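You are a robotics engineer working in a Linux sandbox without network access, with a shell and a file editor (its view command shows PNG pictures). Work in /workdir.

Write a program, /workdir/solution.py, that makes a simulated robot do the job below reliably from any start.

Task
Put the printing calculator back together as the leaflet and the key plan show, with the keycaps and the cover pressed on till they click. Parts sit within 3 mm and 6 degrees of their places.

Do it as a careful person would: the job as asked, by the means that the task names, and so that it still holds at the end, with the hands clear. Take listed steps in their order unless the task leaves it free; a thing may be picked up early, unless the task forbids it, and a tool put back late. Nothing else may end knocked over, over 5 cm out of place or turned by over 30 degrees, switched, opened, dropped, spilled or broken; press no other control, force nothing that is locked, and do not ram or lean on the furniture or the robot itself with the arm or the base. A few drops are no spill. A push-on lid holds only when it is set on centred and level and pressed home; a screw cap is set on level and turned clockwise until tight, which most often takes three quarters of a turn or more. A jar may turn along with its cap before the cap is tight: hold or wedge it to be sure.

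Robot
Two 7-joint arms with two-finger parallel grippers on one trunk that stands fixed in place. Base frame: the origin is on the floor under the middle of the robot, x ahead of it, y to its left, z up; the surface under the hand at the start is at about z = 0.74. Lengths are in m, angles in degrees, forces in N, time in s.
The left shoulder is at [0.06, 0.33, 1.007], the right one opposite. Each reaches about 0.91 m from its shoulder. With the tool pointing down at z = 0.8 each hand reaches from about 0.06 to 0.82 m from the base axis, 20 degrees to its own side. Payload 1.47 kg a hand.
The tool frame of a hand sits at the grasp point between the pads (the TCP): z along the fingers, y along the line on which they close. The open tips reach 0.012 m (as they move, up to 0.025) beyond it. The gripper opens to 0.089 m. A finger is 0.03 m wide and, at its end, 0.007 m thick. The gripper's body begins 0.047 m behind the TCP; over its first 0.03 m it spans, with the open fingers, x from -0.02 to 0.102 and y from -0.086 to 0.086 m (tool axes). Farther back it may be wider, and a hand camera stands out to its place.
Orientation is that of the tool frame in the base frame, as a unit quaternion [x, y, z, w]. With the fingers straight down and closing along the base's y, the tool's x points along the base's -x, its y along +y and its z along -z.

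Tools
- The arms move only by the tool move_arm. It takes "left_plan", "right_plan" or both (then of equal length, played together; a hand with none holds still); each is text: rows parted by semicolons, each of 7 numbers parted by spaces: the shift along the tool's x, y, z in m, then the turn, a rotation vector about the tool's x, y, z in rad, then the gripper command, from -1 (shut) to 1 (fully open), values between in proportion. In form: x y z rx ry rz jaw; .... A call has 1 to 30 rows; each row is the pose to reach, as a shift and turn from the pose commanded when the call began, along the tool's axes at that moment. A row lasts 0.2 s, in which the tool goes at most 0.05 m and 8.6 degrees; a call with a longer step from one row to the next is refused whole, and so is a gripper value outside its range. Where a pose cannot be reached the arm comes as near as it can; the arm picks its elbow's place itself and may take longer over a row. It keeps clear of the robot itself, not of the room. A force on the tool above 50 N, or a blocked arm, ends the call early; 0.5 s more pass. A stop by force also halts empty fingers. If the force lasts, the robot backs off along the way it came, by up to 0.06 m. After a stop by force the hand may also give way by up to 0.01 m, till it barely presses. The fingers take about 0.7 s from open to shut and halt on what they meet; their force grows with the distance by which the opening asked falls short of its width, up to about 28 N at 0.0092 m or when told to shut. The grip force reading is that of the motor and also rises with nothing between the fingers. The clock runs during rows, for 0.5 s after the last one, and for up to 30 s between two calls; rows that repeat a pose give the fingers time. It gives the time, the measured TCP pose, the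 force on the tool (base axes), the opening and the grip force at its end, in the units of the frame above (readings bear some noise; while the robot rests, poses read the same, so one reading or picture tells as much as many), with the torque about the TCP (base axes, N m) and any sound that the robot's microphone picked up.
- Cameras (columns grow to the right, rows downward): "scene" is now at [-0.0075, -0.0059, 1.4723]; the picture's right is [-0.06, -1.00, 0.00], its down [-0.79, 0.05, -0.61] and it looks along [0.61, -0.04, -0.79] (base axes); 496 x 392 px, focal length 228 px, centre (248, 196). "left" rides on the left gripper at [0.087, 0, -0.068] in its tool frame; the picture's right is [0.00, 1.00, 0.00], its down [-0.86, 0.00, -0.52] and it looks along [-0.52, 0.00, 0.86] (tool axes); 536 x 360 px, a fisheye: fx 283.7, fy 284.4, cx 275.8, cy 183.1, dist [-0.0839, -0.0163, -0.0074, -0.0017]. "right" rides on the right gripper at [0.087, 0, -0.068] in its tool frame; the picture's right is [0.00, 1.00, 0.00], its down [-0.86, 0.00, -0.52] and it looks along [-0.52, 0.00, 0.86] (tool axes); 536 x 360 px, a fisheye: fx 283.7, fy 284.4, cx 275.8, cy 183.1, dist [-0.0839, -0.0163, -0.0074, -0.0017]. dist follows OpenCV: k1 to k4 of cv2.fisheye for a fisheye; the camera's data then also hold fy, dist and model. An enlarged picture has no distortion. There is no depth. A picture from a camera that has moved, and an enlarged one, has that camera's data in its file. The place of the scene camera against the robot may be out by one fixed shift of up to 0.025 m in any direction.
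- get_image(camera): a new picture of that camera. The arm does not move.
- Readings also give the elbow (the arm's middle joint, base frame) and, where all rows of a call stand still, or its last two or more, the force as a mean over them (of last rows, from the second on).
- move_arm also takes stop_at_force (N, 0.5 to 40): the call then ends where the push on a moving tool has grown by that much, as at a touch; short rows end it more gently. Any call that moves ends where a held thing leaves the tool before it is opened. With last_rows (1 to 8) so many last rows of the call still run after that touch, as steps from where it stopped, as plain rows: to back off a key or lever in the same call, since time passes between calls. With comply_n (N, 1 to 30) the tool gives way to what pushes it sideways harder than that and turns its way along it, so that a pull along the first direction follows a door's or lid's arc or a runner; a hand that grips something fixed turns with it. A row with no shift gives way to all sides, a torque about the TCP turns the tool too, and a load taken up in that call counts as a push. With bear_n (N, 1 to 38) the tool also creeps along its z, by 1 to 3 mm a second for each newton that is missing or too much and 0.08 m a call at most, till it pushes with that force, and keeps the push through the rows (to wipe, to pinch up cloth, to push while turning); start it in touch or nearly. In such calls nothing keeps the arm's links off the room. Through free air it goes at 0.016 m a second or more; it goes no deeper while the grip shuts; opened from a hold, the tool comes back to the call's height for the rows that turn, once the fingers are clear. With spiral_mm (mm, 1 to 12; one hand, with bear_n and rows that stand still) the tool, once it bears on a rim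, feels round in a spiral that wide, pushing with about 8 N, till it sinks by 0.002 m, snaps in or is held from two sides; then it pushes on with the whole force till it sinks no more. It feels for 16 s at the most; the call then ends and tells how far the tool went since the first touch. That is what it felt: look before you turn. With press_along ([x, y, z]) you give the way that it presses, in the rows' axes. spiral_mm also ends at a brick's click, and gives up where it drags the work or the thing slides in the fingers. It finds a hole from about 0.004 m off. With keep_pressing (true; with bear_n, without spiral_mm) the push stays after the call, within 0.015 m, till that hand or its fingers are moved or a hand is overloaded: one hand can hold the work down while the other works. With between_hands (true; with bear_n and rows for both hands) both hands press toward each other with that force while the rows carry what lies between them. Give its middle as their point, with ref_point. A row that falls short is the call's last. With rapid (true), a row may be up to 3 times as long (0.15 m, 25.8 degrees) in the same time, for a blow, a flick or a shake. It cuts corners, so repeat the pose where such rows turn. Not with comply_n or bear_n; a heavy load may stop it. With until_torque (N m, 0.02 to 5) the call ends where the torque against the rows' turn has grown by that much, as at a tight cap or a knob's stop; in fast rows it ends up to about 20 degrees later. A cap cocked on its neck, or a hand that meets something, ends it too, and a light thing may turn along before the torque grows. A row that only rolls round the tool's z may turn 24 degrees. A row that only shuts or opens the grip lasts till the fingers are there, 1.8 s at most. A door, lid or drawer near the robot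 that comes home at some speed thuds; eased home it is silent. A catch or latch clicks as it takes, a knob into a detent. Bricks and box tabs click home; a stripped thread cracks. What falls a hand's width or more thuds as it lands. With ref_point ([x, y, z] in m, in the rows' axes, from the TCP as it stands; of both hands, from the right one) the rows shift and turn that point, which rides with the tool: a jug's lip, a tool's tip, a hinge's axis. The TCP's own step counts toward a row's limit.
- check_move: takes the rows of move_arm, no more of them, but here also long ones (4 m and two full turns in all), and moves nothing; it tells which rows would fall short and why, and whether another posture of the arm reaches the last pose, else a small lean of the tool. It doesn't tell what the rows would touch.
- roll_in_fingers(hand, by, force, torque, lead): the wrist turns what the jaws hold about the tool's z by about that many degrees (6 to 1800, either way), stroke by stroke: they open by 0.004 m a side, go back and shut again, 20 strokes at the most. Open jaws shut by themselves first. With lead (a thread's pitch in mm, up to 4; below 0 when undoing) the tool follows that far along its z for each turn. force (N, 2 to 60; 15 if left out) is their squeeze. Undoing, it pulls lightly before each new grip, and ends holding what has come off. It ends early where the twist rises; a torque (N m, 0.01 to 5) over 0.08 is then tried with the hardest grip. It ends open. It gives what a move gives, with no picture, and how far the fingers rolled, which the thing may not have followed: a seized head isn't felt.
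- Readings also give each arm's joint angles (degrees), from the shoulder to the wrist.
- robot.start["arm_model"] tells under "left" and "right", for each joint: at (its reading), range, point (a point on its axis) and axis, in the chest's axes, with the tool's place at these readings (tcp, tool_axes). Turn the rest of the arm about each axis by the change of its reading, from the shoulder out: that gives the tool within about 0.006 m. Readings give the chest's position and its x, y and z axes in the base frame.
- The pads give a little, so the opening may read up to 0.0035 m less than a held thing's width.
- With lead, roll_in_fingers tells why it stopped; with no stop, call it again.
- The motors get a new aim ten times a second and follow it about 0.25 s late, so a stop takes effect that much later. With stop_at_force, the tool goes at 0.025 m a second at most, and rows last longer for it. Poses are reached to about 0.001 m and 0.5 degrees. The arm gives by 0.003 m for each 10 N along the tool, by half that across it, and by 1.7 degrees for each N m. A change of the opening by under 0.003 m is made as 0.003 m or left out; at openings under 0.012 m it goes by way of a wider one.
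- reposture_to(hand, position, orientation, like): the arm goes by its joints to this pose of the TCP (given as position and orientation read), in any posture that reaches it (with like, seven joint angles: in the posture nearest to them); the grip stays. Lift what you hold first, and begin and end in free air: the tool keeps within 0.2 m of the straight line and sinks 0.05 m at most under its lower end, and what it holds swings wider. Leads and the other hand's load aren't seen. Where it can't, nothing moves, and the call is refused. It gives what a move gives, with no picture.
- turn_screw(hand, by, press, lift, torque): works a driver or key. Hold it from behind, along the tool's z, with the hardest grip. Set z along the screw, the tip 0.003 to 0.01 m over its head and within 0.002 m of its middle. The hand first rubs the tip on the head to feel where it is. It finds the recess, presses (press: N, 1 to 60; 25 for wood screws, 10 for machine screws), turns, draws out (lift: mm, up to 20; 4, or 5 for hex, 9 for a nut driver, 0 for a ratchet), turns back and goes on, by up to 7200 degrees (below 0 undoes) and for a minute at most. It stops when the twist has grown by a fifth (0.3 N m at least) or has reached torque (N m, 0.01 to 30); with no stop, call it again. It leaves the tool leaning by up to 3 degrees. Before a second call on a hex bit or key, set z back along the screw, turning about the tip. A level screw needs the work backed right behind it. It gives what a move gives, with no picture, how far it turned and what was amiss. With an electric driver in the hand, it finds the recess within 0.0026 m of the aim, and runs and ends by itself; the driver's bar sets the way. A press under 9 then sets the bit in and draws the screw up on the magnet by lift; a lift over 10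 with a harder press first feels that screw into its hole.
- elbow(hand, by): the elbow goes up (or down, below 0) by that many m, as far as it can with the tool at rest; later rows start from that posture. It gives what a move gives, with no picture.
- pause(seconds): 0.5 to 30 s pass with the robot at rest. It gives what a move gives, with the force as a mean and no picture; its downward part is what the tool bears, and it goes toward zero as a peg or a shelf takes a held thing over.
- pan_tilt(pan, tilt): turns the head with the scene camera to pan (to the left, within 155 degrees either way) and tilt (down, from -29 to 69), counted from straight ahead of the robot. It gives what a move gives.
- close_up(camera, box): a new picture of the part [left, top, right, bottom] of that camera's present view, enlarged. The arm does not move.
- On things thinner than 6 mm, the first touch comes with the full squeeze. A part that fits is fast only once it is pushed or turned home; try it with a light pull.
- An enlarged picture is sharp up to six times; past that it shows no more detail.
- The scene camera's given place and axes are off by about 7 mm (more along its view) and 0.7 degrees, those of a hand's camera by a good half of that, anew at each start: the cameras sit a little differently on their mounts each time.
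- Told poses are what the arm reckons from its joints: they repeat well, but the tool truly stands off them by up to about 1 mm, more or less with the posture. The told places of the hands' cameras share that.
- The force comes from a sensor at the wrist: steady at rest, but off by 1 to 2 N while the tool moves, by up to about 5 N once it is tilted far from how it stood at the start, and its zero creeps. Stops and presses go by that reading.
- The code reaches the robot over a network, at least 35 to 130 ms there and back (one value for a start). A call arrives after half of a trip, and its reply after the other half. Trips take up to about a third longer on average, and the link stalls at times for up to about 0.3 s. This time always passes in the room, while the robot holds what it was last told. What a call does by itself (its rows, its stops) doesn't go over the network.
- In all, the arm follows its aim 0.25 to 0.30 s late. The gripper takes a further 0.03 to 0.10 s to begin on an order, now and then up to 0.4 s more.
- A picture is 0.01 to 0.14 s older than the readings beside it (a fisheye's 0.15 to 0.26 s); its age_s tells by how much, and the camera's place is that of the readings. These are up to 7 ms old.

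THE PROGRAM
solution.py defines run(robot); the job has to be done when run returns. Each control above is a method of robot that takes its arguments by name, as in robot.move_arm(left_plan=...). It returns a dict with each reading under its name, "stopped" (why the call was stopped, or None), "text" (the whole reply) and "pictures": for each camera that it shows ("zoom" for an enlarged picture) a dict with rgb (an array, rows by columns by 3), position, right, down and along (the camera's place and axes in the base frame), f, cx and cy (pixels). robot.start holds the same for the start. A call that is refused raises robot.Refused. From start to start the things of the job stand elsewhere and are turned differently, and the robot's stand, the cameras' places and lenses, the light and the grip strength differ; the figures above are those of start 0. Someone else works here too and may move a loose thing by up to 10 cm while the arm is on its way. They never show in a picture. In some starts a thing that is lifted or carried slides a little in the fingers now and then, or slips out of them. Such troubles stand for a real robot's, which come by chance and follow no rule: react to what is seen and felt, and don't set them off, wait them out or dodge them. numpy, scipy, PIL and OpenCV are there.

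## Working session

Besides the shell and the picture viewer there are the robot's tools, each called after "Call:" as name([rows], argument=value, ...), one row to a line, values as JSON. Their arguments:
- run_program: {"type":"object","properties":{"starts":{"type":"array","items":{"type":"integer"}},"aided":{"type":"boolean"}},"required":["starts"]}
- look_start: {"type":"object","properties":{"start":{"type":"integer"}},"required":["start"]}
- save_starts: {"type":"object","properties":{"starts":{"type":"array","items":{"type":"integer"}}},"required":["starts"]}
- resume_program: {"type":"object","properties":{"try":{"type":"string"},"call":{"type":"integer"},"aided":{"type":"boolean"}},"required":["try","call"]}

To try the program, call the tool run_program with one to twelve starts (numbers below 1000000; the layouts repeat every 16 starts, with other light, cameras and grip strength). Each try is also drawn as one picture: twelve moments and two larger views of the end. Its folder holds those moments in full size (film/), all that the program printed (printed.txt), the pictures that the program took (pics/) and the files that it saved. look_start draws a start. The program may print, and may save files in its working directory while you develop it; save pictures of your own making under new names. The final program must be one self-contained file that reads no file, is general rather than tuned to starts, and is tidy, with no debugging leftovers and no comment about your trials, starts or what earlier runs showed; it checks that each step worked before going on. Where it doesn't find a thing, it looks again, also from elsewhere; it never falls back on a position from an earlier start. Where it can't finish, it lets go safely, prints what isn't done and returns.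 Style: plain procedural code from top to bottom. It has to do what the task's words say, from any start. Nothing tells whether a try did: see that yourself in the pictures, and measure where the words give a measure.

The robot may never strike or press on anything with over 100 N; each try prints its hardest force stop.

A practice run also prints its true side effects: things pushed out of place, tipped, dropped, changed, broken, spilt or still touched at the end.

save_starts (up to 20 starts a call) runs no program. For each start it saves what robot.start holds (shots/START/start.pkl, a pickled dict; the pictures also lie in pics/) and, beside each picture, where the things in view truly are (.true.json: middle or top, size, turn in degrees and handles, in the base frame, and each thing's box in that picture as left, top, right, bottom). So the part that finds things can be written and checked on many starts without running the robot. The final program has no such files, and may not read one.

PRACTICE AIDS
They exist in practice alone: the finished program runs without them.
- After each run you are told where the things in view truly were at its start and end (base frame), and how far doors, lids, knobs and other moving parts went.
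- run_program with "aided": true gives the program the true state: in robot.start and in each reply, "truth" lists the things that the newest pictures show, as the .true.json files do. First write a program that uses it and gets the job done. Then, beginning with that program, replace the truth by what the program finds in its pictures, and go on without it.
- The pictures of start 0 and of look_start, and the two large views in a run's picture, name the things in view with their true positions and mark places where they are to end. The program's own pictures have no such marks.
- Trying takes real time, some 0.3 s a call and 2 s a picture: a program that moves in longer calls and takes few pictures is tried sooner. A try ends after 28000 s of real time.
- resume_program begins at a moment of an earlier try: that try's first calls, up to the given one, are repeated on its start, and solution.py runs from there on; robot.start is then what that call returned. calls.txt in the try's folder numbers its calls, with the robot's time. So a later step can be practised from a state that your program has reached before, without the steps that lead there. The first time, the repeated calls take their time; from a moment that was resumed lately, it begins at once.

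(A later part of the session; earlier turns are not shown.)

```bash
cd /workdir && cat src/d_models.py src/f_room.py
```

```text
# ---------------------------------------------------------------- what the things look like

LIGHTER, DARKER, PURPLER = (1, 1, 1), (-1, -1, -1), (1, -2, 1)
STEMS = {key: (x, y) for row, y in zip(("7 8 9", "4 5 6", "1 2 3", "0 00 ."), (-22.4, -49.4, -76.4, -103.4))
         for key, x in zip(row.split(), (-58, -31, -4))}

# Outlines of the legends as x,y in steps of 0.0504 mm, the ink on the left; a slash parts two outlines.
LEGENDS = {
    "0": "-5,92 11,90 21,77 26,42 23,-10 14,-30 -1,-35 -14,-31 -24,-17 -28,17 -26,68 -17,87 / -8,119 -34,112 -51,91 "
         "-60,56 -61,10 -54,-23 -41,-47 -20,-60 8,-62 32,-53 49,-30 58,3 59,47 53,81 40,104 20,117",
    "00": "54,78 68,72 74,45 72,-4 58,-19 39,-13 33,14 34,57 40,73 / -54,78 -41,72 -35,50 -36,4 -42,-13 -56,-18 -70,-11 "
          "-75,15 -74,58 -67,73 / 46,98 26,90 12,69 8,33 11,-2 21,-24 36,-35 56,-38 75,-33 89,-19 97,4 99,39 95,66 "
          "85,85 70,96 / -59,98 -78,93 -91,79 -99,56 -100,22 -96,-4 -87,-24 -72,-35 -50,-38 -31,-31 -17,-15 -10,8 -9,43 "
          "-15,70 -25,87 -38,95",
    ".": "4,36 -22,28 -36,8 -37,-12 -27,-30 -9,-41 9,-41 29,-29 40,-4 29,23",
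    "1": "22,119 -12,119 -56,89 -56,63 -17,87 -13,84 -13,-32 -16,-36 -57,-36 -57,-61 63,-61 63,-36 25,-36 22,-31",
    "2": "-39,111 -56,93 -63,70 -30,67 -18,89 2,93 19,85 22,64 13,47 -44,-5 -63,-33 -63,-59 59,-59 59,-33 -20,-32 "
         "-21,-23 45,34 57,63 53,92 38,110 13,119 -16,119",
    "3": "-18,118 -42,109 -57,92 -62,73 -30,71 -20,88 -2,93 15,88 22,75 20,57 8,46 -20,43 -20,19 12,15 25,2 25,-17 "
         "17,-30 0,-34 -20,-30 -33,-9 -63,-12 -64,-18 -55,-39 -35,-55 -9,-61 23,-59 48,-46 61,-19 56,13 26,32 51,50 "
         "57,77 50,98 34,112 12,119",
    "4": "13,86 12,1 -37,1 -40,6 / 6,119 -69,2 -70,-20 -68,-24 12,-24 13,-60 41,-61 45,-58 45,-25 69,-23 69,0 45,2 "
         "45,119",
    "5": "-52,119 -54,116 -60,21 -28,20 -11,32 8,32 23,19 28,-3 21,-24 5,-34 -19,-32 -33,-13 -65,-16 -61,-31 -48,-48 "
         "-26,-59 6,-61 30,-55 48,-42 59,-24 62,0 59,24 47,45 27,57 1,60 -26,50 -23,90 -19,94 51,94 51,119",
    "6": "-6,28 18,24 27,2 23,-24 6,-36 -15,-31 -27,-8 -24,16 / -3,120 -29,112 -49,91 -60,60 -62,15 -57,-18 -43,-43 "
         "-23,-57 2,-61 28,-57 48,-43 58,-21 60,7 52,32 32,50 1,54 -29,38 -25,70 -11,90 10,93 26,76 55,80 46,102 "
         "28,116",
    "7": "59,119 -62,119 -62,91 21,91 24,87 -16,22 -33,-24 -37,-60 -3,-61 11,8 59,93",
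    "8": "-14,22 11,22 26,8 26,-21 14,-36 -10,-37 -27,-25 -28,5 / -13,95 7,96 20,86 23,63 14,48 -9,46 -23,57 -24,82 / "
         "-21,118 -47,106 -60,83 -56,55 -33,34 -57,17 -64,-9 -58,-36 -40,-53 -14,-61 16,-60 42,-51 58,-31 62,-4 54,19 "
         "31,35 51,51 58,74 52,98 36,112 13,119",
    "9": "-5,94 16,86 25,59 18,37 -2,28 -21,35 -30,57 -25,83 / -9,120 -34,114 -51,101 -61,81 -63,51 -53,23 -32,6 -3,4 "
         "27,20 21,-15 7,-32 -15,-34 -30,-16 -60,-20 -50,-43 -32,-57 -2,-62 27,-54 46,-33 57,-1 59,45 53,80 40,104 "
         "19,117",
}


def block(x0, x1, y0, y1, z0, z1):
    return np.array([[x, y, z] for x in (x0, x1) for y in (y0, y1) for z in (z0, z1)], float)


def box(size, centre=(0, 0, 0)):
    return block(-1, 1, -1, 1, -1, 1) * size / 2 + centre


def grid(xs, ys, z):
    return np.array([[x, y, z] for x in xs for y in ys], float)


def lattice(corners, step):
    sides = [np.linspace(low, high, int((high - low) / step) + 2) for low, high in zip(corners.min(0), corners.max(0))]
    return np.array(list(product(*sides)))


def rounded(size, radius, centre=(0, 0, 0)):
    a, b = np.meshgrid(*[np.linspace(0, np.pi / 2, 5)] * 2)
    corner = np.stack([np.cos(a) * np.cos(b), np.sin(a) * np.cos(b), np.sin(b)], -1).reshape(-1, 3) * radius
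    return np.vstack([(corner + np.array(size) / 2 - radius) * sign for sign in box(2)]) + centre


def disc(radius, z=0.0, count=48):
    angle = np.linspace(0, 2 * np.pi, count, endpoint=False)
    return np.c_[radius * np.cos(angle), radius * np.sin(angle), np.full(count, z)]


def cylinder(x0, x1, radius):
    return np.vstack([disc(radius, x0), disc(radius, x1)])[:, ::-1]


def rim(x, y, z):
    """Points along the four sides of a rectangle."""
    along = np.linspace(-0.8, 0.8, 5)
    return np.vstack([grid(along * x, (-y, y), z), grid((-x, x), along * y, z)])


def edge(points, step=None, weight=1.0, flat=False, behind=()):
    """An outline to be matched: that of the points' hull, or the flat polygon itself.

    step is its change of colour, and behind lists the blocks of the same thing that may hide it.
    """
    return SimpleNamespace(points=np.asarray(points, float), step=step, weight=weight, flat=flat, behind=behind)


def legend_outlines(key):
    outlines = [np.array([point.split(",") for point in text.split()], float) * 0.0504 for text in LEGENDS[key].split("/")]
    return [np.c_[points[::-1], np.full(len(points), 7.7)] for points in outlines]


RED_BAR = edge(block(-4.06, 4.06, -5.83, -4.62, 7.7, 7.7), (0, -1, -1))
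CAP_BODY = np.vstack([rounded((18, 18, 15), 2.1), block(-7.2, 7.2, -7.2, 7.2, 7.7, 7.7)])
COVER_BODY = np.vstack([rounded((150, 56, 28.6), 2.6), block(-75, 75, -28, 28, -14.3, -14.3)])

FALLS = [turn("x", 180), turn("x", 90), turn("x", -90), turn("y", 90), turn("y", -90)]
FACES_UP = [np.eye(4)] + FALLS
ANY_TURNS = [frame(rotation=axes) for axes in Rotation.random(100, 1).as_matrix()]

# A part has its origin in its middle, the calculator and the wooden rest have it on the table.
# looks: points on the thing, with the colours that they show.
# holds: for each way to grip it, the heading of the pads, its width between them, their depth and their shift.
# rim, free: how far above its seat it first meets the calculator, and where it may be let go.
# clear: the share of its outlines that shows when it is between the fingers.
# falls: the ways in which it may have turned over when it has been dropped.
KINDS = {
    "platen": SimpleNamespace(
        size=np.array([85, 16, 16]), period=180, grain=2.0, rim=15, free=0, clear=0.64, round=True, clicks=False, falls=[],
        looks=[("black slate", grid(np.linspace(-30, 30, 9), (-4, 0, 4), 0)),
               ("white grey slate", grid((-39, -36, 36, 39), [0], 0))],
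        edges=[edge(cylinder(-32.2, 32.2, 7.88), DARKER), edge(cylinder(32.2, 42.5, 3), behind=[box((63, 14, 14))]),
               edge(cylinder(-42.5, -32.2, 3), behind=[box((63, 14, 14))])],
        holds=[(0, 16, depth, along) for depth in (13, 10.5) for along in (0, -12, 12)]),
    "cartridge": SimpleNamespace(
        size=np.array([26, 30, 22]), period=180, grain=1.5, rim=8, free=0, clear=0.8, round=False, clicks=False, falls=FALLS,
        looks=[("purple", rim(10.5, 12.5, 11))],
        edges=[edge(rounded((26, 29.8, 22), 1.4)), edge(disc(7, 11.3), LIGHTER, behind=[box((24, 28, 20.4))])],
        holds=[(yaw, width, 11, along) for along in (0, -8, 8) for yaw, width in ((0, 30), (90, 26))]),
    "cover": SimpleNamespace(
        size=np.array([150, 56, 28.6]), period=360, grain=3.0, rim=5.5, free=1.5, clear=0.75, round=False, clicks=True, falls=[],
        looks=[("slate black", grid(np.linspace(-70, 70, 7), (-10, 3, 23), 14)),
               ("red wood", grid(np.linspace(-60, 60, 7), [-19], 14))],
        edges=[edge(COVER_BODY), edge(block(-68, 68, -22, -16, 14.4, 14.4), (1, 0.2, -0.3)),
               edge(block(-56, 8, 12, 17, 14.4, 14.4), DARKER)],
        holds=[(0, 56, depth, along) for depth in (11, 7) for along in (0, -20, 20)]),
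    "roll": SimpleNamespace(
        size=np.array([57, 48, 48]), period=180, grain=2.5, rim=18, free=0, clear=0.72, round=True, clicks=False, falls=FALLS[4:],
        looks=[("white grey", np.vstack([rim(25, 20, 0), grid((-25, 0, 25), [0], 21), grid((-25, 25), [0], -15)]))],
        edges=[edge(cylinder(-28.5, 28.5, 24), (-0.3, 0.2, 1))],
        holds=[(90, 57, 27, 0), (0, 48, 30, 0)]),
    "cap": SimpleNamespace(
        size=np.array([18, 18, 15]), period=90, grain=1.5, rim=10.5, free=7.2, clear=0.88, round=False, clicks=True, falls=FALLS,
        looks=[("white grey", rim(7, 7, 7))],
        edges=[edge(CAP_BODY, (0.2, 0.5, 1))],
        holds=[(yaw, 18, depth, along) for depth in (10, 6.5) for along in (0, -8, 8) for yaw in (0, 90)]),
    "holder": SimpleNamespace(
        size=np.array([33.2, 37.2, 8]), period=360, round=False, holds=[(0, 37.2, 6.5, 0), (90, 33.2, 6.5, 0)]),
    "fork": SimpleNamespace(
        size=np.array([6, 18, 20.6]), period=360, round=False, holds=[(90, 6, 10, 0)]),
    "calculator": SimpleNamespace(
        size=np.array([170, 244, 0]), period=360, grain=5.0,
        looks=[("black slate", grid((-72, -44, -17, 15), (-36, -63, -90), 36)),
               ("grey", grid((25, 50, 75), (70, 90, 110), 30)), ("blue", grid((33, 60), (-72, -90, -108), 39)),
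               ("red", grid([33], (-22, -49), 39)), ("wood", rim(97, 133, 15))]),
    "rest": SimpleNamespace(
        size=np.array([200, 60, 0]), period=360, grain=2.5,
        looks=[("shade", grid((-75, -25), (-10, 10), 5)), ("shade", grid((32, 50, 68), (-21.5, 21.5), 4)),
               ("wood", rim(92, 24, 4))]),
}

# Where each part belongs on the calculator, in the order of the leaflet.
SEATS = {"platen": shift(-24, 30, 43.6), "cartridge": shift(44.1, 30, 41), "cover": shift(0, 30, 45),
         "roll": shift(-24, 92, 54), **{key: shift(x, y, 40) for key, (x, y) in STEMS.items()}}

FUNCTION_KEYS = [((33, -22.4), 18, (1, 0.4, 0)), ((60, -22.4), 18, LIGHTER), ((33, -49.4), 18, (1, 0, 0)),
                 ((60, -49.4), 18, LIGHTER), ((33, -89.9), 45, (0, 0.4, 1)), ((60, -89.9), 45, (0, 0.4, 1))]
CALCULATOR_EDGES = [edge(block(-75.05, 76.08, -117.3, -8.16, 30.2, 30.2), DARKER),
                    edge(block(29.3, 36.1, -48, -44.8, 46.1, 46.1), LIGHTER)]
CALCULATOR_EDGES += [edge(rounded((18, length, 15), 2.1, (*at, 38.5)), step, 0.4) for at, length, step in FUNCTION_KEYS]
BAY = edge(block(-69.1, 69.1, 6.07, 53.92, 30.3, 30.3), DARKER)
STEM = np.vstack([grid((-a, a), (-b, b), z) for a, b, z in
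                  ((2, 2, 43), (3, 2, 42), (2, 3, 42), (3, 2, 34), (2, 3, 34), (2, 2, 33))])
CASE = block(-85, 85, -122, 120, 0, 30)
HANDLES = {"holder": shift(44.1, 30, 34), "fork": shift(12, 30, 40.3)}
KEY_BLOCKS = [box((18, length, 16), (*at, 38)) for at, length, _ in FUNCTION_KEYS]
CRADLE = [block(-58, 10, 66, 118, 30, 42), block(-58, -54, 66, 118, 30, 48), block(6, 10, 66, 118, 30, 48)]
CALCULATOR_BLOCKS = [CASE, block(-63, -57, 21, 39, 30, 50.6)] + CRADLE + KEY_BLOCKS
CALCULATOR_BLOCKS += [apply(pose, box(KINDS[name].size)) for name, pose in HANDLES.items()]
CALCULATOR_BLOCKS += [box((6, 6, 13), (*at, 36.5)) for at in STEMS.values()]
REST_BLOCKS = [block(-100, 100, -30, 30, 0, 4)] + [box((5, 5, 10), at) for at in grid((-75, -25), (-10, 10), 5)]
REST_BLOCKS += [box((50, 5, 10), at) for at in grid([50], (-21.5, 21.5), 5)]


def kind_of(name):
    return KINDS["cap" if name in STEMS else name]


def edges_of(name):
    """The outlines by which a part that is known by name is measured."""
    if name in STEMS:
        return [RED_BAR] + [edge(points, DARKER, flat=True) for points in legend_outlines(name)]
    return [edge(KINDS[name].edges[0].points)] if name == "roll" else KINDS[name].edges


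def size_in(name, pose):
    """The part's extent along the axes in which its pose is given."""
    return abs(pose[:3, :3]) @ kind_of(name).size


def core_of(name):
    """Points that lie well inside the part."""
    kind = kind_of(name)
    return lattice(box(kind.size * (0.95, 0.3, 0.3) if kind.round else kind.size - 4), 4)


def tumbled(name, pose):
    return abs(pose[2, 0]) > 0.7 if kind_of(name).round else pose[2, 2] < 0.7


def face_up(pose):
    return np.argmax([fall[2, :3] @ pose[2, :3] for fall in FACES_UP])


def aloft(name, pose):
    """Whether the part lies on something higher than the wooden rest."""
    return pose[2, 3] - size_in(name, pose)[2] / 2 > TABLE + 18


def lying(name, place, yaw, fall=np.eye(4)):
    """The pose of the part on the table at this place, after it has fallen over so."""
    return on_table(*place[:2], yaw) @ shift(z=size_in(name, fall)[2] / 2) @ fall


# ---------------------------------------------------------------- room for the gripper

BOARD_HEIGHT, BOARD_SLOPE = 280.0, 0.6
GRIPPER_BODY = [block(-26, 26, -54, 54, -85, -47), block(26, 106, -17, 17, -100, -58), block(-58, 50, -54, 54, -250, -85)]


def finger_blocks(gap):
    tip, face = tip_length(gap), gap / 2
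    finger = [block(-13, 13, face, face + 8, tip - 3, tip), block(-16, 16, face, face + 8, tip - 42, tip - 3),
              block(-8.5, 8.5, face + 8, face + 15, tip - 42, tip - 8),
              block(-10, 10, face, face + 35, tip - 62, tip - 46), block(-10, 10, face, face + 53, tip - 80, tip - 62)]
    return finger + [corners * (1, -1, 1) for corners in finger]


@cache
def gripper_points(gap):
    return np.vstack([lattice(corners, 5 if corners[:, 2].max() > 0 else 12) for corners in finger_blocks(gap)]
                     + [lattice(corners, 30) for corners in GRIPPER_BODY])


def own_gripper(job, hand):
    return [(tool_pose(job, hand), corners) for corners in finger_blocks(finger_gap(job, hand)) + GRIPPER_BODY[:1]]


def calculator_blocks(job):
    return ([(job.calculator, corners) for corners in CALCULATOR_BLOCKS]
            + [(job.calculator @ SEATS[name], box(kind_of(name).size)) for name in job.fitted])


def rest_blocks(job):
    return [] if job.rest is None else [(job.rest, corners) for corners in REST_BLOCKS]


def loose_blocks(job, but=None):
    return [(pose, box(kind_of(name).size)) for name, pose in job.loose.items() if name != but]


def obstacles(job, but=None):
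    return calculator_blocks(job) + rest_blocks(job) + loose_blocks(job, but)


def distances(points, blocks):
    """How far each point is from the nearest of the blocks, each given as its pose and its corners."""
    least = np.full(len(points), np.inf)
    for pose, corners in blocks:
        local = (points - pose[:3, 3]) @ pose[:3, :3]
        outside = np.maximum(np.maximum(corners.min(0) - local, local - corners.max(0)), 0)
        least = np.minimum(least, (outside ** 2).sum(1))
    return np.sqrt(least)


def board_distances(job, points):
    """How far each point is from the leaflet and the key plan, which lean back."""
    height = points[:, 2] - TABLE
    feet = points - np.outer(height, (BOARD_SLOPE, 0, 1))
    return np.where(height < BOARD_HEIGHT, sample(job.map.to_boards, pixels(job.map, feet)), np.inf)


def room(job, tool, gap, blocks):
    """The gripper's least distance from the table, the boards and the blocks."""
    points = apply(tool, gripper_points(gap))
    low = points[points[:, 2] < TABLE + 90]
    return min(points[:, 2].min() - TABLE, board_distances(job, points).min() - 5, distances(low, blocks).min(initial=99))


# ---------------------------------------------------------------- going from place to place

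def drawn_in(job, hand, pose):
    """The pose, drawn toward the shoulder as far as the arm's reach and the boards demand."""
    step = shift(*unit((job.shoulder[hand] - pose[:3, 3])[:2]) * 4)
    for _ in range(40):
        clear = job.map is None or board_distances(job, apply(pose, gripper_points(FULL_GAP))).min() > 15
        if clear and wrist(job, hand, pose)[0] < MOST_STRETCH:
            break
        pose = step @ pose
    return pose


def way_up(job, hand, pose):
    poses = [pose]
    while poses[-1][2, 3] < TRAVEL_HEIGHT - 1:
        poses.append(drawn_in(job, hand, shift(z=min(30, TRAVEL_HEIGHT - poses[-1][2, 3])) @ poses[-1]))
    return poses


def travel(job, hand, goal, gap=None):
    """Takes the tool over everything on the table to the goal, turning the way its last joint allows."""
    up, down = way_up(job, hand, job.aim[hand]), way_up(job, hand, goal)[::-1]
    a, b = up[-1], down[0]
    joint = job.reading[hand + "_joint angles"][6] * SIDE[hand]
    spin_a = joint + (wrist(job, hand, a)[1] - joint + 180) % 360 - 180
    spin_b = wrist(job, hand, b)[1]
    count = int(max(apart(a, b)[0] / 38, (abs(spin_b - spin_a) + apart(a, b)[0] / 8) / 7)) + 1
    across = [tool_at(job, hand, (a + t * (b - a))[:3, 3], (a + t * (b - a))[:3, 2], spin_a + t * (spin_b - spin_a))
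              for t in np.arange(1, count) / count]
    across = [drawn_in(job, hand, pose) for pose in across] + [b]
    legs = np.array_split(np.array(across), min(int(apart(a, b)[0] / 320) + 1, len(across)))
    return ((len(up) == 1 or follow(job, hand, up[1:])) and all(swing(job, hand, leg) for leg in legs)
            and follow(job, hand, down, gap, pace=30))


def park(job, hand):
    """Takes the hand out of the way of the other one and of the scene camera."""
    place = np.array([230, 580 * SIDE[hand], TABLE + 270])
    if norm(job.aim[hand][:3, 3] - place) > 10:
        spin = np.clip(job.reading[hand + "_joint angles"][6] * SIDE[hand], -90, 90)
        travel(job, hand, tool_at(job, hand, place, DOWN, spin))


def go(job, hand, goal, gap=None):
    park(job, OTHER[hand])
    return travel(job, hand, goal, gap)
```

```bash
cd /workdir && cat tmp/v.py | head -40; timeout 120 python tmp/v.py 4 380 027_start13:25,26,27,28,29,35,36,37,38,39; cat src/i_look.py
```

```text
# v.py cols size run:n,n,n run:n ...
exec(open('/workdir/tmp/base.py').read())
ims=[]
for a in sys.argv[3:]:
    r,ns=a.split(':'); V=views(r); ims+=[overlay(V[int(n)],int(sys.argv[2])) for n in ns.split(',')]
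montage(ims,int(sys.argv[1]))
# ---------------------------------------------------------------- looking with the hand cameras

# The sides from which a hand looks at a place: its lean away from the shoulder and the angle of its last joint.
SIDES = ((0.6, 0), (0.3, 100), (0.3, -100), (0, 0))


def lookout(job, hand, target, distance, lean, spin):
    """The tool pose from which the hand's camera has the target in its middle; None if the arm can't get there."""
    outward = unit(np.r_[(target - job.shoulder[hand])[:2], 0])
    tool = shift(*target)
    for _ in range(3):
        tool = tool_at(job, hand, tool[:3, 3], DOWN + lean * outward, spin)
        tool = shift(*target - apply(tool @ job.seat[hand], (0, 0, distance))) @ tool
    clear = job.map is None or room(job, tool, FULL_GAP, obstacles(job)) > 15
    return tool if clear and reaches(job, hand, tool) else None


def calculator_view(job, hand):
    view = close_up(job, hand, apply(job.calculator, block(-110, 110, -145, 145, 30, 30)))
    view.colours = colour_maps(view.image)
    return view


def measure_calculator(job, hand, blocks=()):
    """Refines the calculator's pose from where the hand is; tells whether it stands about where it was."""
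    view = close_up(job, hand, apply(job.calculator, block(-80, 80, -120, 58, 30, 45)))
    for start in sorted(product((0, -4, 4), repeat=3), key=norm):
        pose, share = fit_calculator(job, view, job.calculator @ shift(*start), NEARBY, (4, 2, 1, 0.6, 0.4), blocks)
        if share > 0.45 or not any(start): P("   calc share %.2f" % share, "change", six(inv(job.calculator) @ pose), *[start][:any(start)])  # DBG
        if not any(start): snap("calc", view, pose)  # DBG
        if share > 0.45:
            job.calculator = pose
            return True
    return False


def calibrate(job, hand):
    """Works out how the hand's camera sits on its mount from views of the calculator; tells whether they agree."""
    target = apply(job.calculator, (0, -25, 35))
    tools = [lookout(job, hand, target, distance, lean, spin)
             for spin, distance, lean in product(range(-120, 121, 30), (205, 330), (0.15, 0.55, 1.0))]
    tools = [tool for tool in tools if tool is not None]
    chosen = [0] if tools else []
    while 0 < len(chosen) < min(6, len(tools)):
        chosen.append(np.argmax([min(np.dot(apart(tool, tools[i]), (0.4, 1)) for i in chosen) for tool in tools]))
    sightings = []
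    for i in sorted(chosen):
        if go(job, hand, tools[i], FULL_GAP):
            view = calculator_view(job, hand)
            pose = find_calculator(job, view, places_near(job.calculator[:2, 3], 50, 5))
            if pose is not None:
                job.calculator = pose
                sightings.append((view.told, inv(view.pose) @ pose))
    if len(sightings) < 3:
        return False

    def misfits(guess):
        standing = on_table(*guess[6:9]) @ shift(z=guess[9])
        seen = [untwist(inv(standing) @ told @ twist(guess[:6]) @ pose) / (0.6, 0.6, 0.6, 0.2, 0.2, 0.15)
                for told, pose in sightings]
        return np.r_[np.ravel(seen), guess[:6] / (5, 5, 9, 0.5, 0.5, 0.5), guess[9] / 0.2]

    solution = least_squares(misfits, np.r_[np.zeros(6), job.calculator[:2, 3], heading(job.calculator), 0])
    P("calibrated", hand, len(tools), len(sightings), solution.x, abs(solution.fun).max(), solution.fun[:-7].reshape(-1, 6).std(0))  # DBG
    if abs(solution.fun).max() > 6:
        return False
    job.mount[hand], job.calculator = twist(solution.x[:6]), on_table(*solution.x[6:9])
    return True


def calibrate_scene(job, before):
    """Shifts the scene camera's place till it shows the calculator where the hands have found it.

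    It must still stand where that camera showed it before.
    """
    picture_table(job, 0)
    view = calculator_view(job, "scene")
    seen = find_calculator(job, view, places_near(job.calculator[:2, 3], 60, 5))
    P("scene sees", seen is not None and (six(seen), six(before)))  # DBG
    if seen is None or apart(seen, job.calculator)[1] > 3 or norm((seen - before)[:2, 3]) > 15:
        return False
    job.mount["scene"] = inv(view.told) @ job.calculator @ inv(seen) @ view.pose
    P("scene mount", six(job.mount["scene"]))  # DBG
    return True


def fit_on_table(job, view, name, guess, within):
    """The pose of a part that lies on the table or the rest near the guess, and the share of its outlines that shows."""
    kind = kind_of(name)
    view.colours = colour_maps(view.image)
    found = spot([view], name, places_near(guess[:2, 3], within, kind.grain))
    P("   spotted", found and found[0][0])  # DBG
    upright = [pose @ turn("z", yaw) for score, pose in found if score > 0.25 for yaw in (0, 90)]
    fallen = [pose @ shift(z=(size_in(name, fall) - kind.size)[2] / 2) @ fall for pose in upright for fall in kind.falls]
    groups = [([guess], 0.7, 0.3, 0.03), (upright, 0.7, 0.3, 0), (fallen, 0.7, 0.3, -0.05), ([guess] + upright, 8, 12, -0.08)]
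    best, best_share, best_score = guess, 0, 0
    for starts, height, tilt, bonus in groups:
        for start in starts if best_score < 1 + bonus else ():
            up = abs(start[2, :3]).round()
            sigma = leeway(name, np.where(up, height, 8), np.where(up, 10, tilt))
            pose, share = fit([view], start, kind.edges, sigma, (3 * kind.grain, 1.5 * kind.grain, 1.5, 0.8, 0.5), obstacles(job))
            score = share + bonus - 0.1 * (name == "cartridge" and facing(view, pose) < 0.2)
            if score > best_score:
                best, best_share, best_score = pose, share, score
    return best, best_share


def fit_anywhere(job, views, name, guess, within):
    """The same for a part that may lie on anything and at any tilt; a single view can only refine the guess."""
    kind, blocks = kind_of(name), obstacles(job)
    body, *marks = kind.edges
    starts = [guess]
    if len(views) > 1:
        for view in views:
            view.colours = clutter_maps(job, view, name)
        turns = ANY_TURNS if kind.falls is FALLS else [turn("z", yaw) @ fall for yaw in range(0, 180, 30) for fall in FACES_UP[:1] + kind.falls]
        rough = [edge(body.points, PURPLER if name == "cartridge" else None)] + marks * (name != "cartridge")
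        for score, pose in spot(views, name, places_near(guess[:2, 3], within, kind.grain), range(0, 64, 4)):
            P("   spotted", score)  # DBG
            starts += [fit(views, pose @ way, rough, leeway(name, 8, 30), (9, 6, 4, 3), blocks)[0] for way in turns if score > 0.25]
    best, best_share, best_score = guess, 0, 0
    for start in starts:
        sigma = leeway(name, 8, 10) if len(views) > 1 else leeway(name, 2, 3)
        pose, share = fit(views, start, [edge(body.points)] + marks, sigma, (2.5, 1.5, 0.8, 0.5), blocks)
        score = share - 0.1 * (name == "cartridge" and max(facing(view, pose) for view in views) < 0.2)
        buried = kind.round and np.mean(distances(apply(pose, core_of(name)), blocks) == 0) > 0.25
        if score > best_score and not buried and all(apart(pose, other)[0] > 10 for other in known_parts(job).values()):
            best, best_share, best_score = pose, share, score
    return best, best_share


def identify_cap(job, views, name, pose, guess):
    """The name and the full pose of the cap whose outline fits this pose, and whether its legend shows.

    What the views leave open is taken from the guess. A cap that has fallen over counts as the next missing one
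    till it is upright again; the name is None if this may be no cap at all.
    """
    likeness, key, pose = max((read_key(view, pose) for view in views), key=lambda reading: reading[0])
    P("   read", key, "%.2f" % likeness, "facing", np.array([facing(view, pose) for view in views]))  # DBG
    on_side = abs(pose[2, 2]) < 0.7
    legible = likeness + 0.2 * (key == name) + 0.12 * on_side > 0.85
    if legible and key in STEMS and pose[2, 2] > 0.7:
        return key, pose, True
    if not (legible and key in STEMS):
        overs = (0,) if legible else (0, 180)
        pose = nearest([pose @ turn("z", yaw) @ turn("x", over) for yaw in range(0, 360, 90) for over in overs], guess)
    distance, angle = apart(pose, guess)
    if legible or name in STEMS and distance < 10 and angle < 20 or len(views) > 1 and on_side:
        return name if name in STEMS else next(key for key in missing(job) if key in STEMS), pose, likeness > 0.85
    return None, pose, False


def locate(job, views, name, guess, within):
    """Notes the loose part of this kind that the views show near the guess; gives its own name, or None.

    From several views together it is also found where it lies on something.
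    """
    if len(views) > 1 or aloft(name, guess):
        pose, share = fit_anywhere(job, views, name, guess, within)
    else:
        pose, share = fit_on_table(job, views[0], name, guess, within)
    P("   located", name, len(views), "share %.2f" % share, six(pose), "off", (pose - guess)[:3, 3], "up", pose[2, :3])  # DBG
    for view in views: snap("locate " + name, view, pose, guess)  # DBG
    legible = False
    if kind_of(name) is KINDS["cap"]:
        name, pose, legible = identify_cap(job, views, name, pose, guess)
    elif name == "cartridge" and all(abs(facing(view, pose)) < 0.2 for view in views):
        pose = nearest([pose, pose @ turn("x", 180), pose @ turn("y", 180), pose @ turn("z", 180)], guess)
    enough = 0.45 if legible else 0.52 if name == "platen" else 0.6
    if name is None or name in job.fitted or share < enough:
        return None
    job.loose[name] = pose
    return name


def part_view(job, hand, name, guess, within):
    span = norm(kind_of(name).size[:2]) / 2 + within + 25
    return close_up(job, hand, block(-span, span, -span, span, 0, 0) + guess[:3, 3])


def look_again(job, hand, name):
    """Finds a known part anew from where the hand is; tells whether it is still there."""
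    guess = job.loose.pop(name)
    return locate(job, [part_view(job, hand, name, guess, 8)], name, guess, 8) == name


def look_down_on(job, point, side=SIDES[0]):
    """Brings a hand's camera over the point, unless one is there already; gives that hand, or None."""
    hands = sorted(HANDS, key=lambda hand: norm((point - job.shoulder[hand])[:2]))
    for hand in hands if side == SIDES[0] else ():
        camera = job.aim[hand] @ job.seat[hand]
        aside = apply(inv(camera), point)
        if norm((camera[:3, 3] - point)[:2]) < 90 and 170 < aside[2] < 260 and norm(aside[:2]) < 80:
            return hand
    for lean, hand in product(sorted((0, 0.25, 0.55, 0.8, 1.1), key=lambda lean: abs(lean - side[0])), hands):
        tool = lookout(job, hand, point, 215, lean, side[1])
        if tool is not None and go(job, hand, tool, FULL_GAP):
            return hand
    return None


def inspect(job, name, guess):
    """Notes the part that lies near the guess, if it shows from one side or else from all sides together."""
    views = []
    for side in SIDES:
        hand = look_down_on(job, guess[:3, 3], side)
        if hand:
            view, before = part_view(job, hand, name, guess, 20), job.calculator
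            if aloft(name, guess):
                measure_calculator(job, hand, [(guess, box(kind_of(name).size))])
            elif locate(job, [view], name, guess, 20):
                return
            for earlier_view in views:
                earlier_view.pose = job.calculator @ inv(before) @ earlier_view.pose
            views.append(view)
    if len(views) > 1:
        locate(job, views, name, guess, 20)


def missing(job):
    return [name for name in SEATS if name not in job.fitted and name not in job.loose]


def missing_kinds(job):
    kinds = ["cap" if name in STEMS else name for name in missing(job)]
    return [kind for kind in ("cover", "roll", "cartridge", "platen", "cap") if kind in kinds]


def survey(job):
    """Brings the map and the places of the loose parts up to date; tells whether the calculator was found."""
    top = map_table(job, 0) or map_table(job, 15) or map_table(job, -15)
    if not top:
        return False
    known, job.loose = job.loose, {}
    leads = []
    for name, pose in leads_in(top, top.islands, missing_kinds(job)):
        same = [other for other in known if kind_of(other) is kind_of(name) and norm((known[other] - pose)[:2, 3]) < 7
                and (name == "cap" or abs((heading(known[other]) - heading(pose) + 90) % 180 - 90) < 15)]
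        if same:
            job.loose[same[0]] = known.pop(same[0])
        else:
            leads.append((name, pose))
    leads += known.items()
    P("survey: kept", list(job.loose), "leads", [(n, p[:2, 3].round().tolist()) for n, p in leads])  # DBG
    snap_map(job, top)  # DBG
    here = np.array([300, -600])
    while leads:
        name, pose = leads.pop(np.argmin([norm(pose[:2, 3] - here) + 500 * (pose[1, 3] > 0) for _, pose in leads]))
        here = pose[:2, 3]
        if name in missing(job) + missing_kinds(job):
            inspect(job, name, pose)
    job.map.to_boards = distance_map(top.boards & ~grown(covered(top, loose_blocks(job)), 6))
    return True


def search_calculator(job):
    """Looks on top of the calculator, from side after side, till no part is missing."""
    for side in SIDES:
        hand = missing(job) and look_down_on(job, apply(job.calculator, (0, 0, 40)), side)
        if hand:
            view = calculator_view(job, hand)
            for kind in missing_kinds(job):
                view.colours = clutter_maps(job, view, kind)
                places = apply(job.calculator, lattice(CASE * (1, 1, 0), KINDS[kind].grain))[::2, :2]
                leads = spot([view], kind, places, (35,), most=5)
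                P("   on calculator", kind, [(round(s, 2), apply(inv(job.calculator), p[:3, 3]).round().tolist()) for s, p in leads])  # DBG
                snap("search", view, job.calculator)  # DBG
                for score, pose in leads:
                    if score > 0.4 and kind in missing_kinds(job):
                        inspect(job, kind, pose)


def sweep(job):
    """Goes over the table with the hand cameras, from behind the calculator on, till no part is missing."""
    places = grid(range(320, 900, 180), range(-630, 631, 180), TABLE)
    places = places[shows(job.map, job.map.to_edge, places) > 0]
    for place in sorted(places, key=lambda place: norm(place - job.calculator[:3, 3] - (150, 0, 0))):
        hand = missing(job) and look_down_on(job, place + (0, 0, 40))
        if hand:
            view = close_up(job, hand, block(-170, 170, -170, 170, 0, 0) + place)
            top = top_view([view], place[:2] - 170, place[:2] + 170)
            bare = (shows(job.map, job.map.to_edge, top.ground) > 0) & (shows(job.map, job.map.to_boards, top.ground) > 0)
            known = calculator_blocks(job) + loose_blocks(job) + view.gripper
            leads = leads_in(top, top.seen & bare & ~covered(top, known), missing_kinds(job))
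            P("   sweep", place, [(n, p[:2, 3].round().tolist()) for n, p in leads])  # DBG
            snap("sweep", view, shift(*place))  # DBG
            for kind, pose in leads:
                if kind in missing_kinds(job):
                    inspect(job, kind, pose)
```

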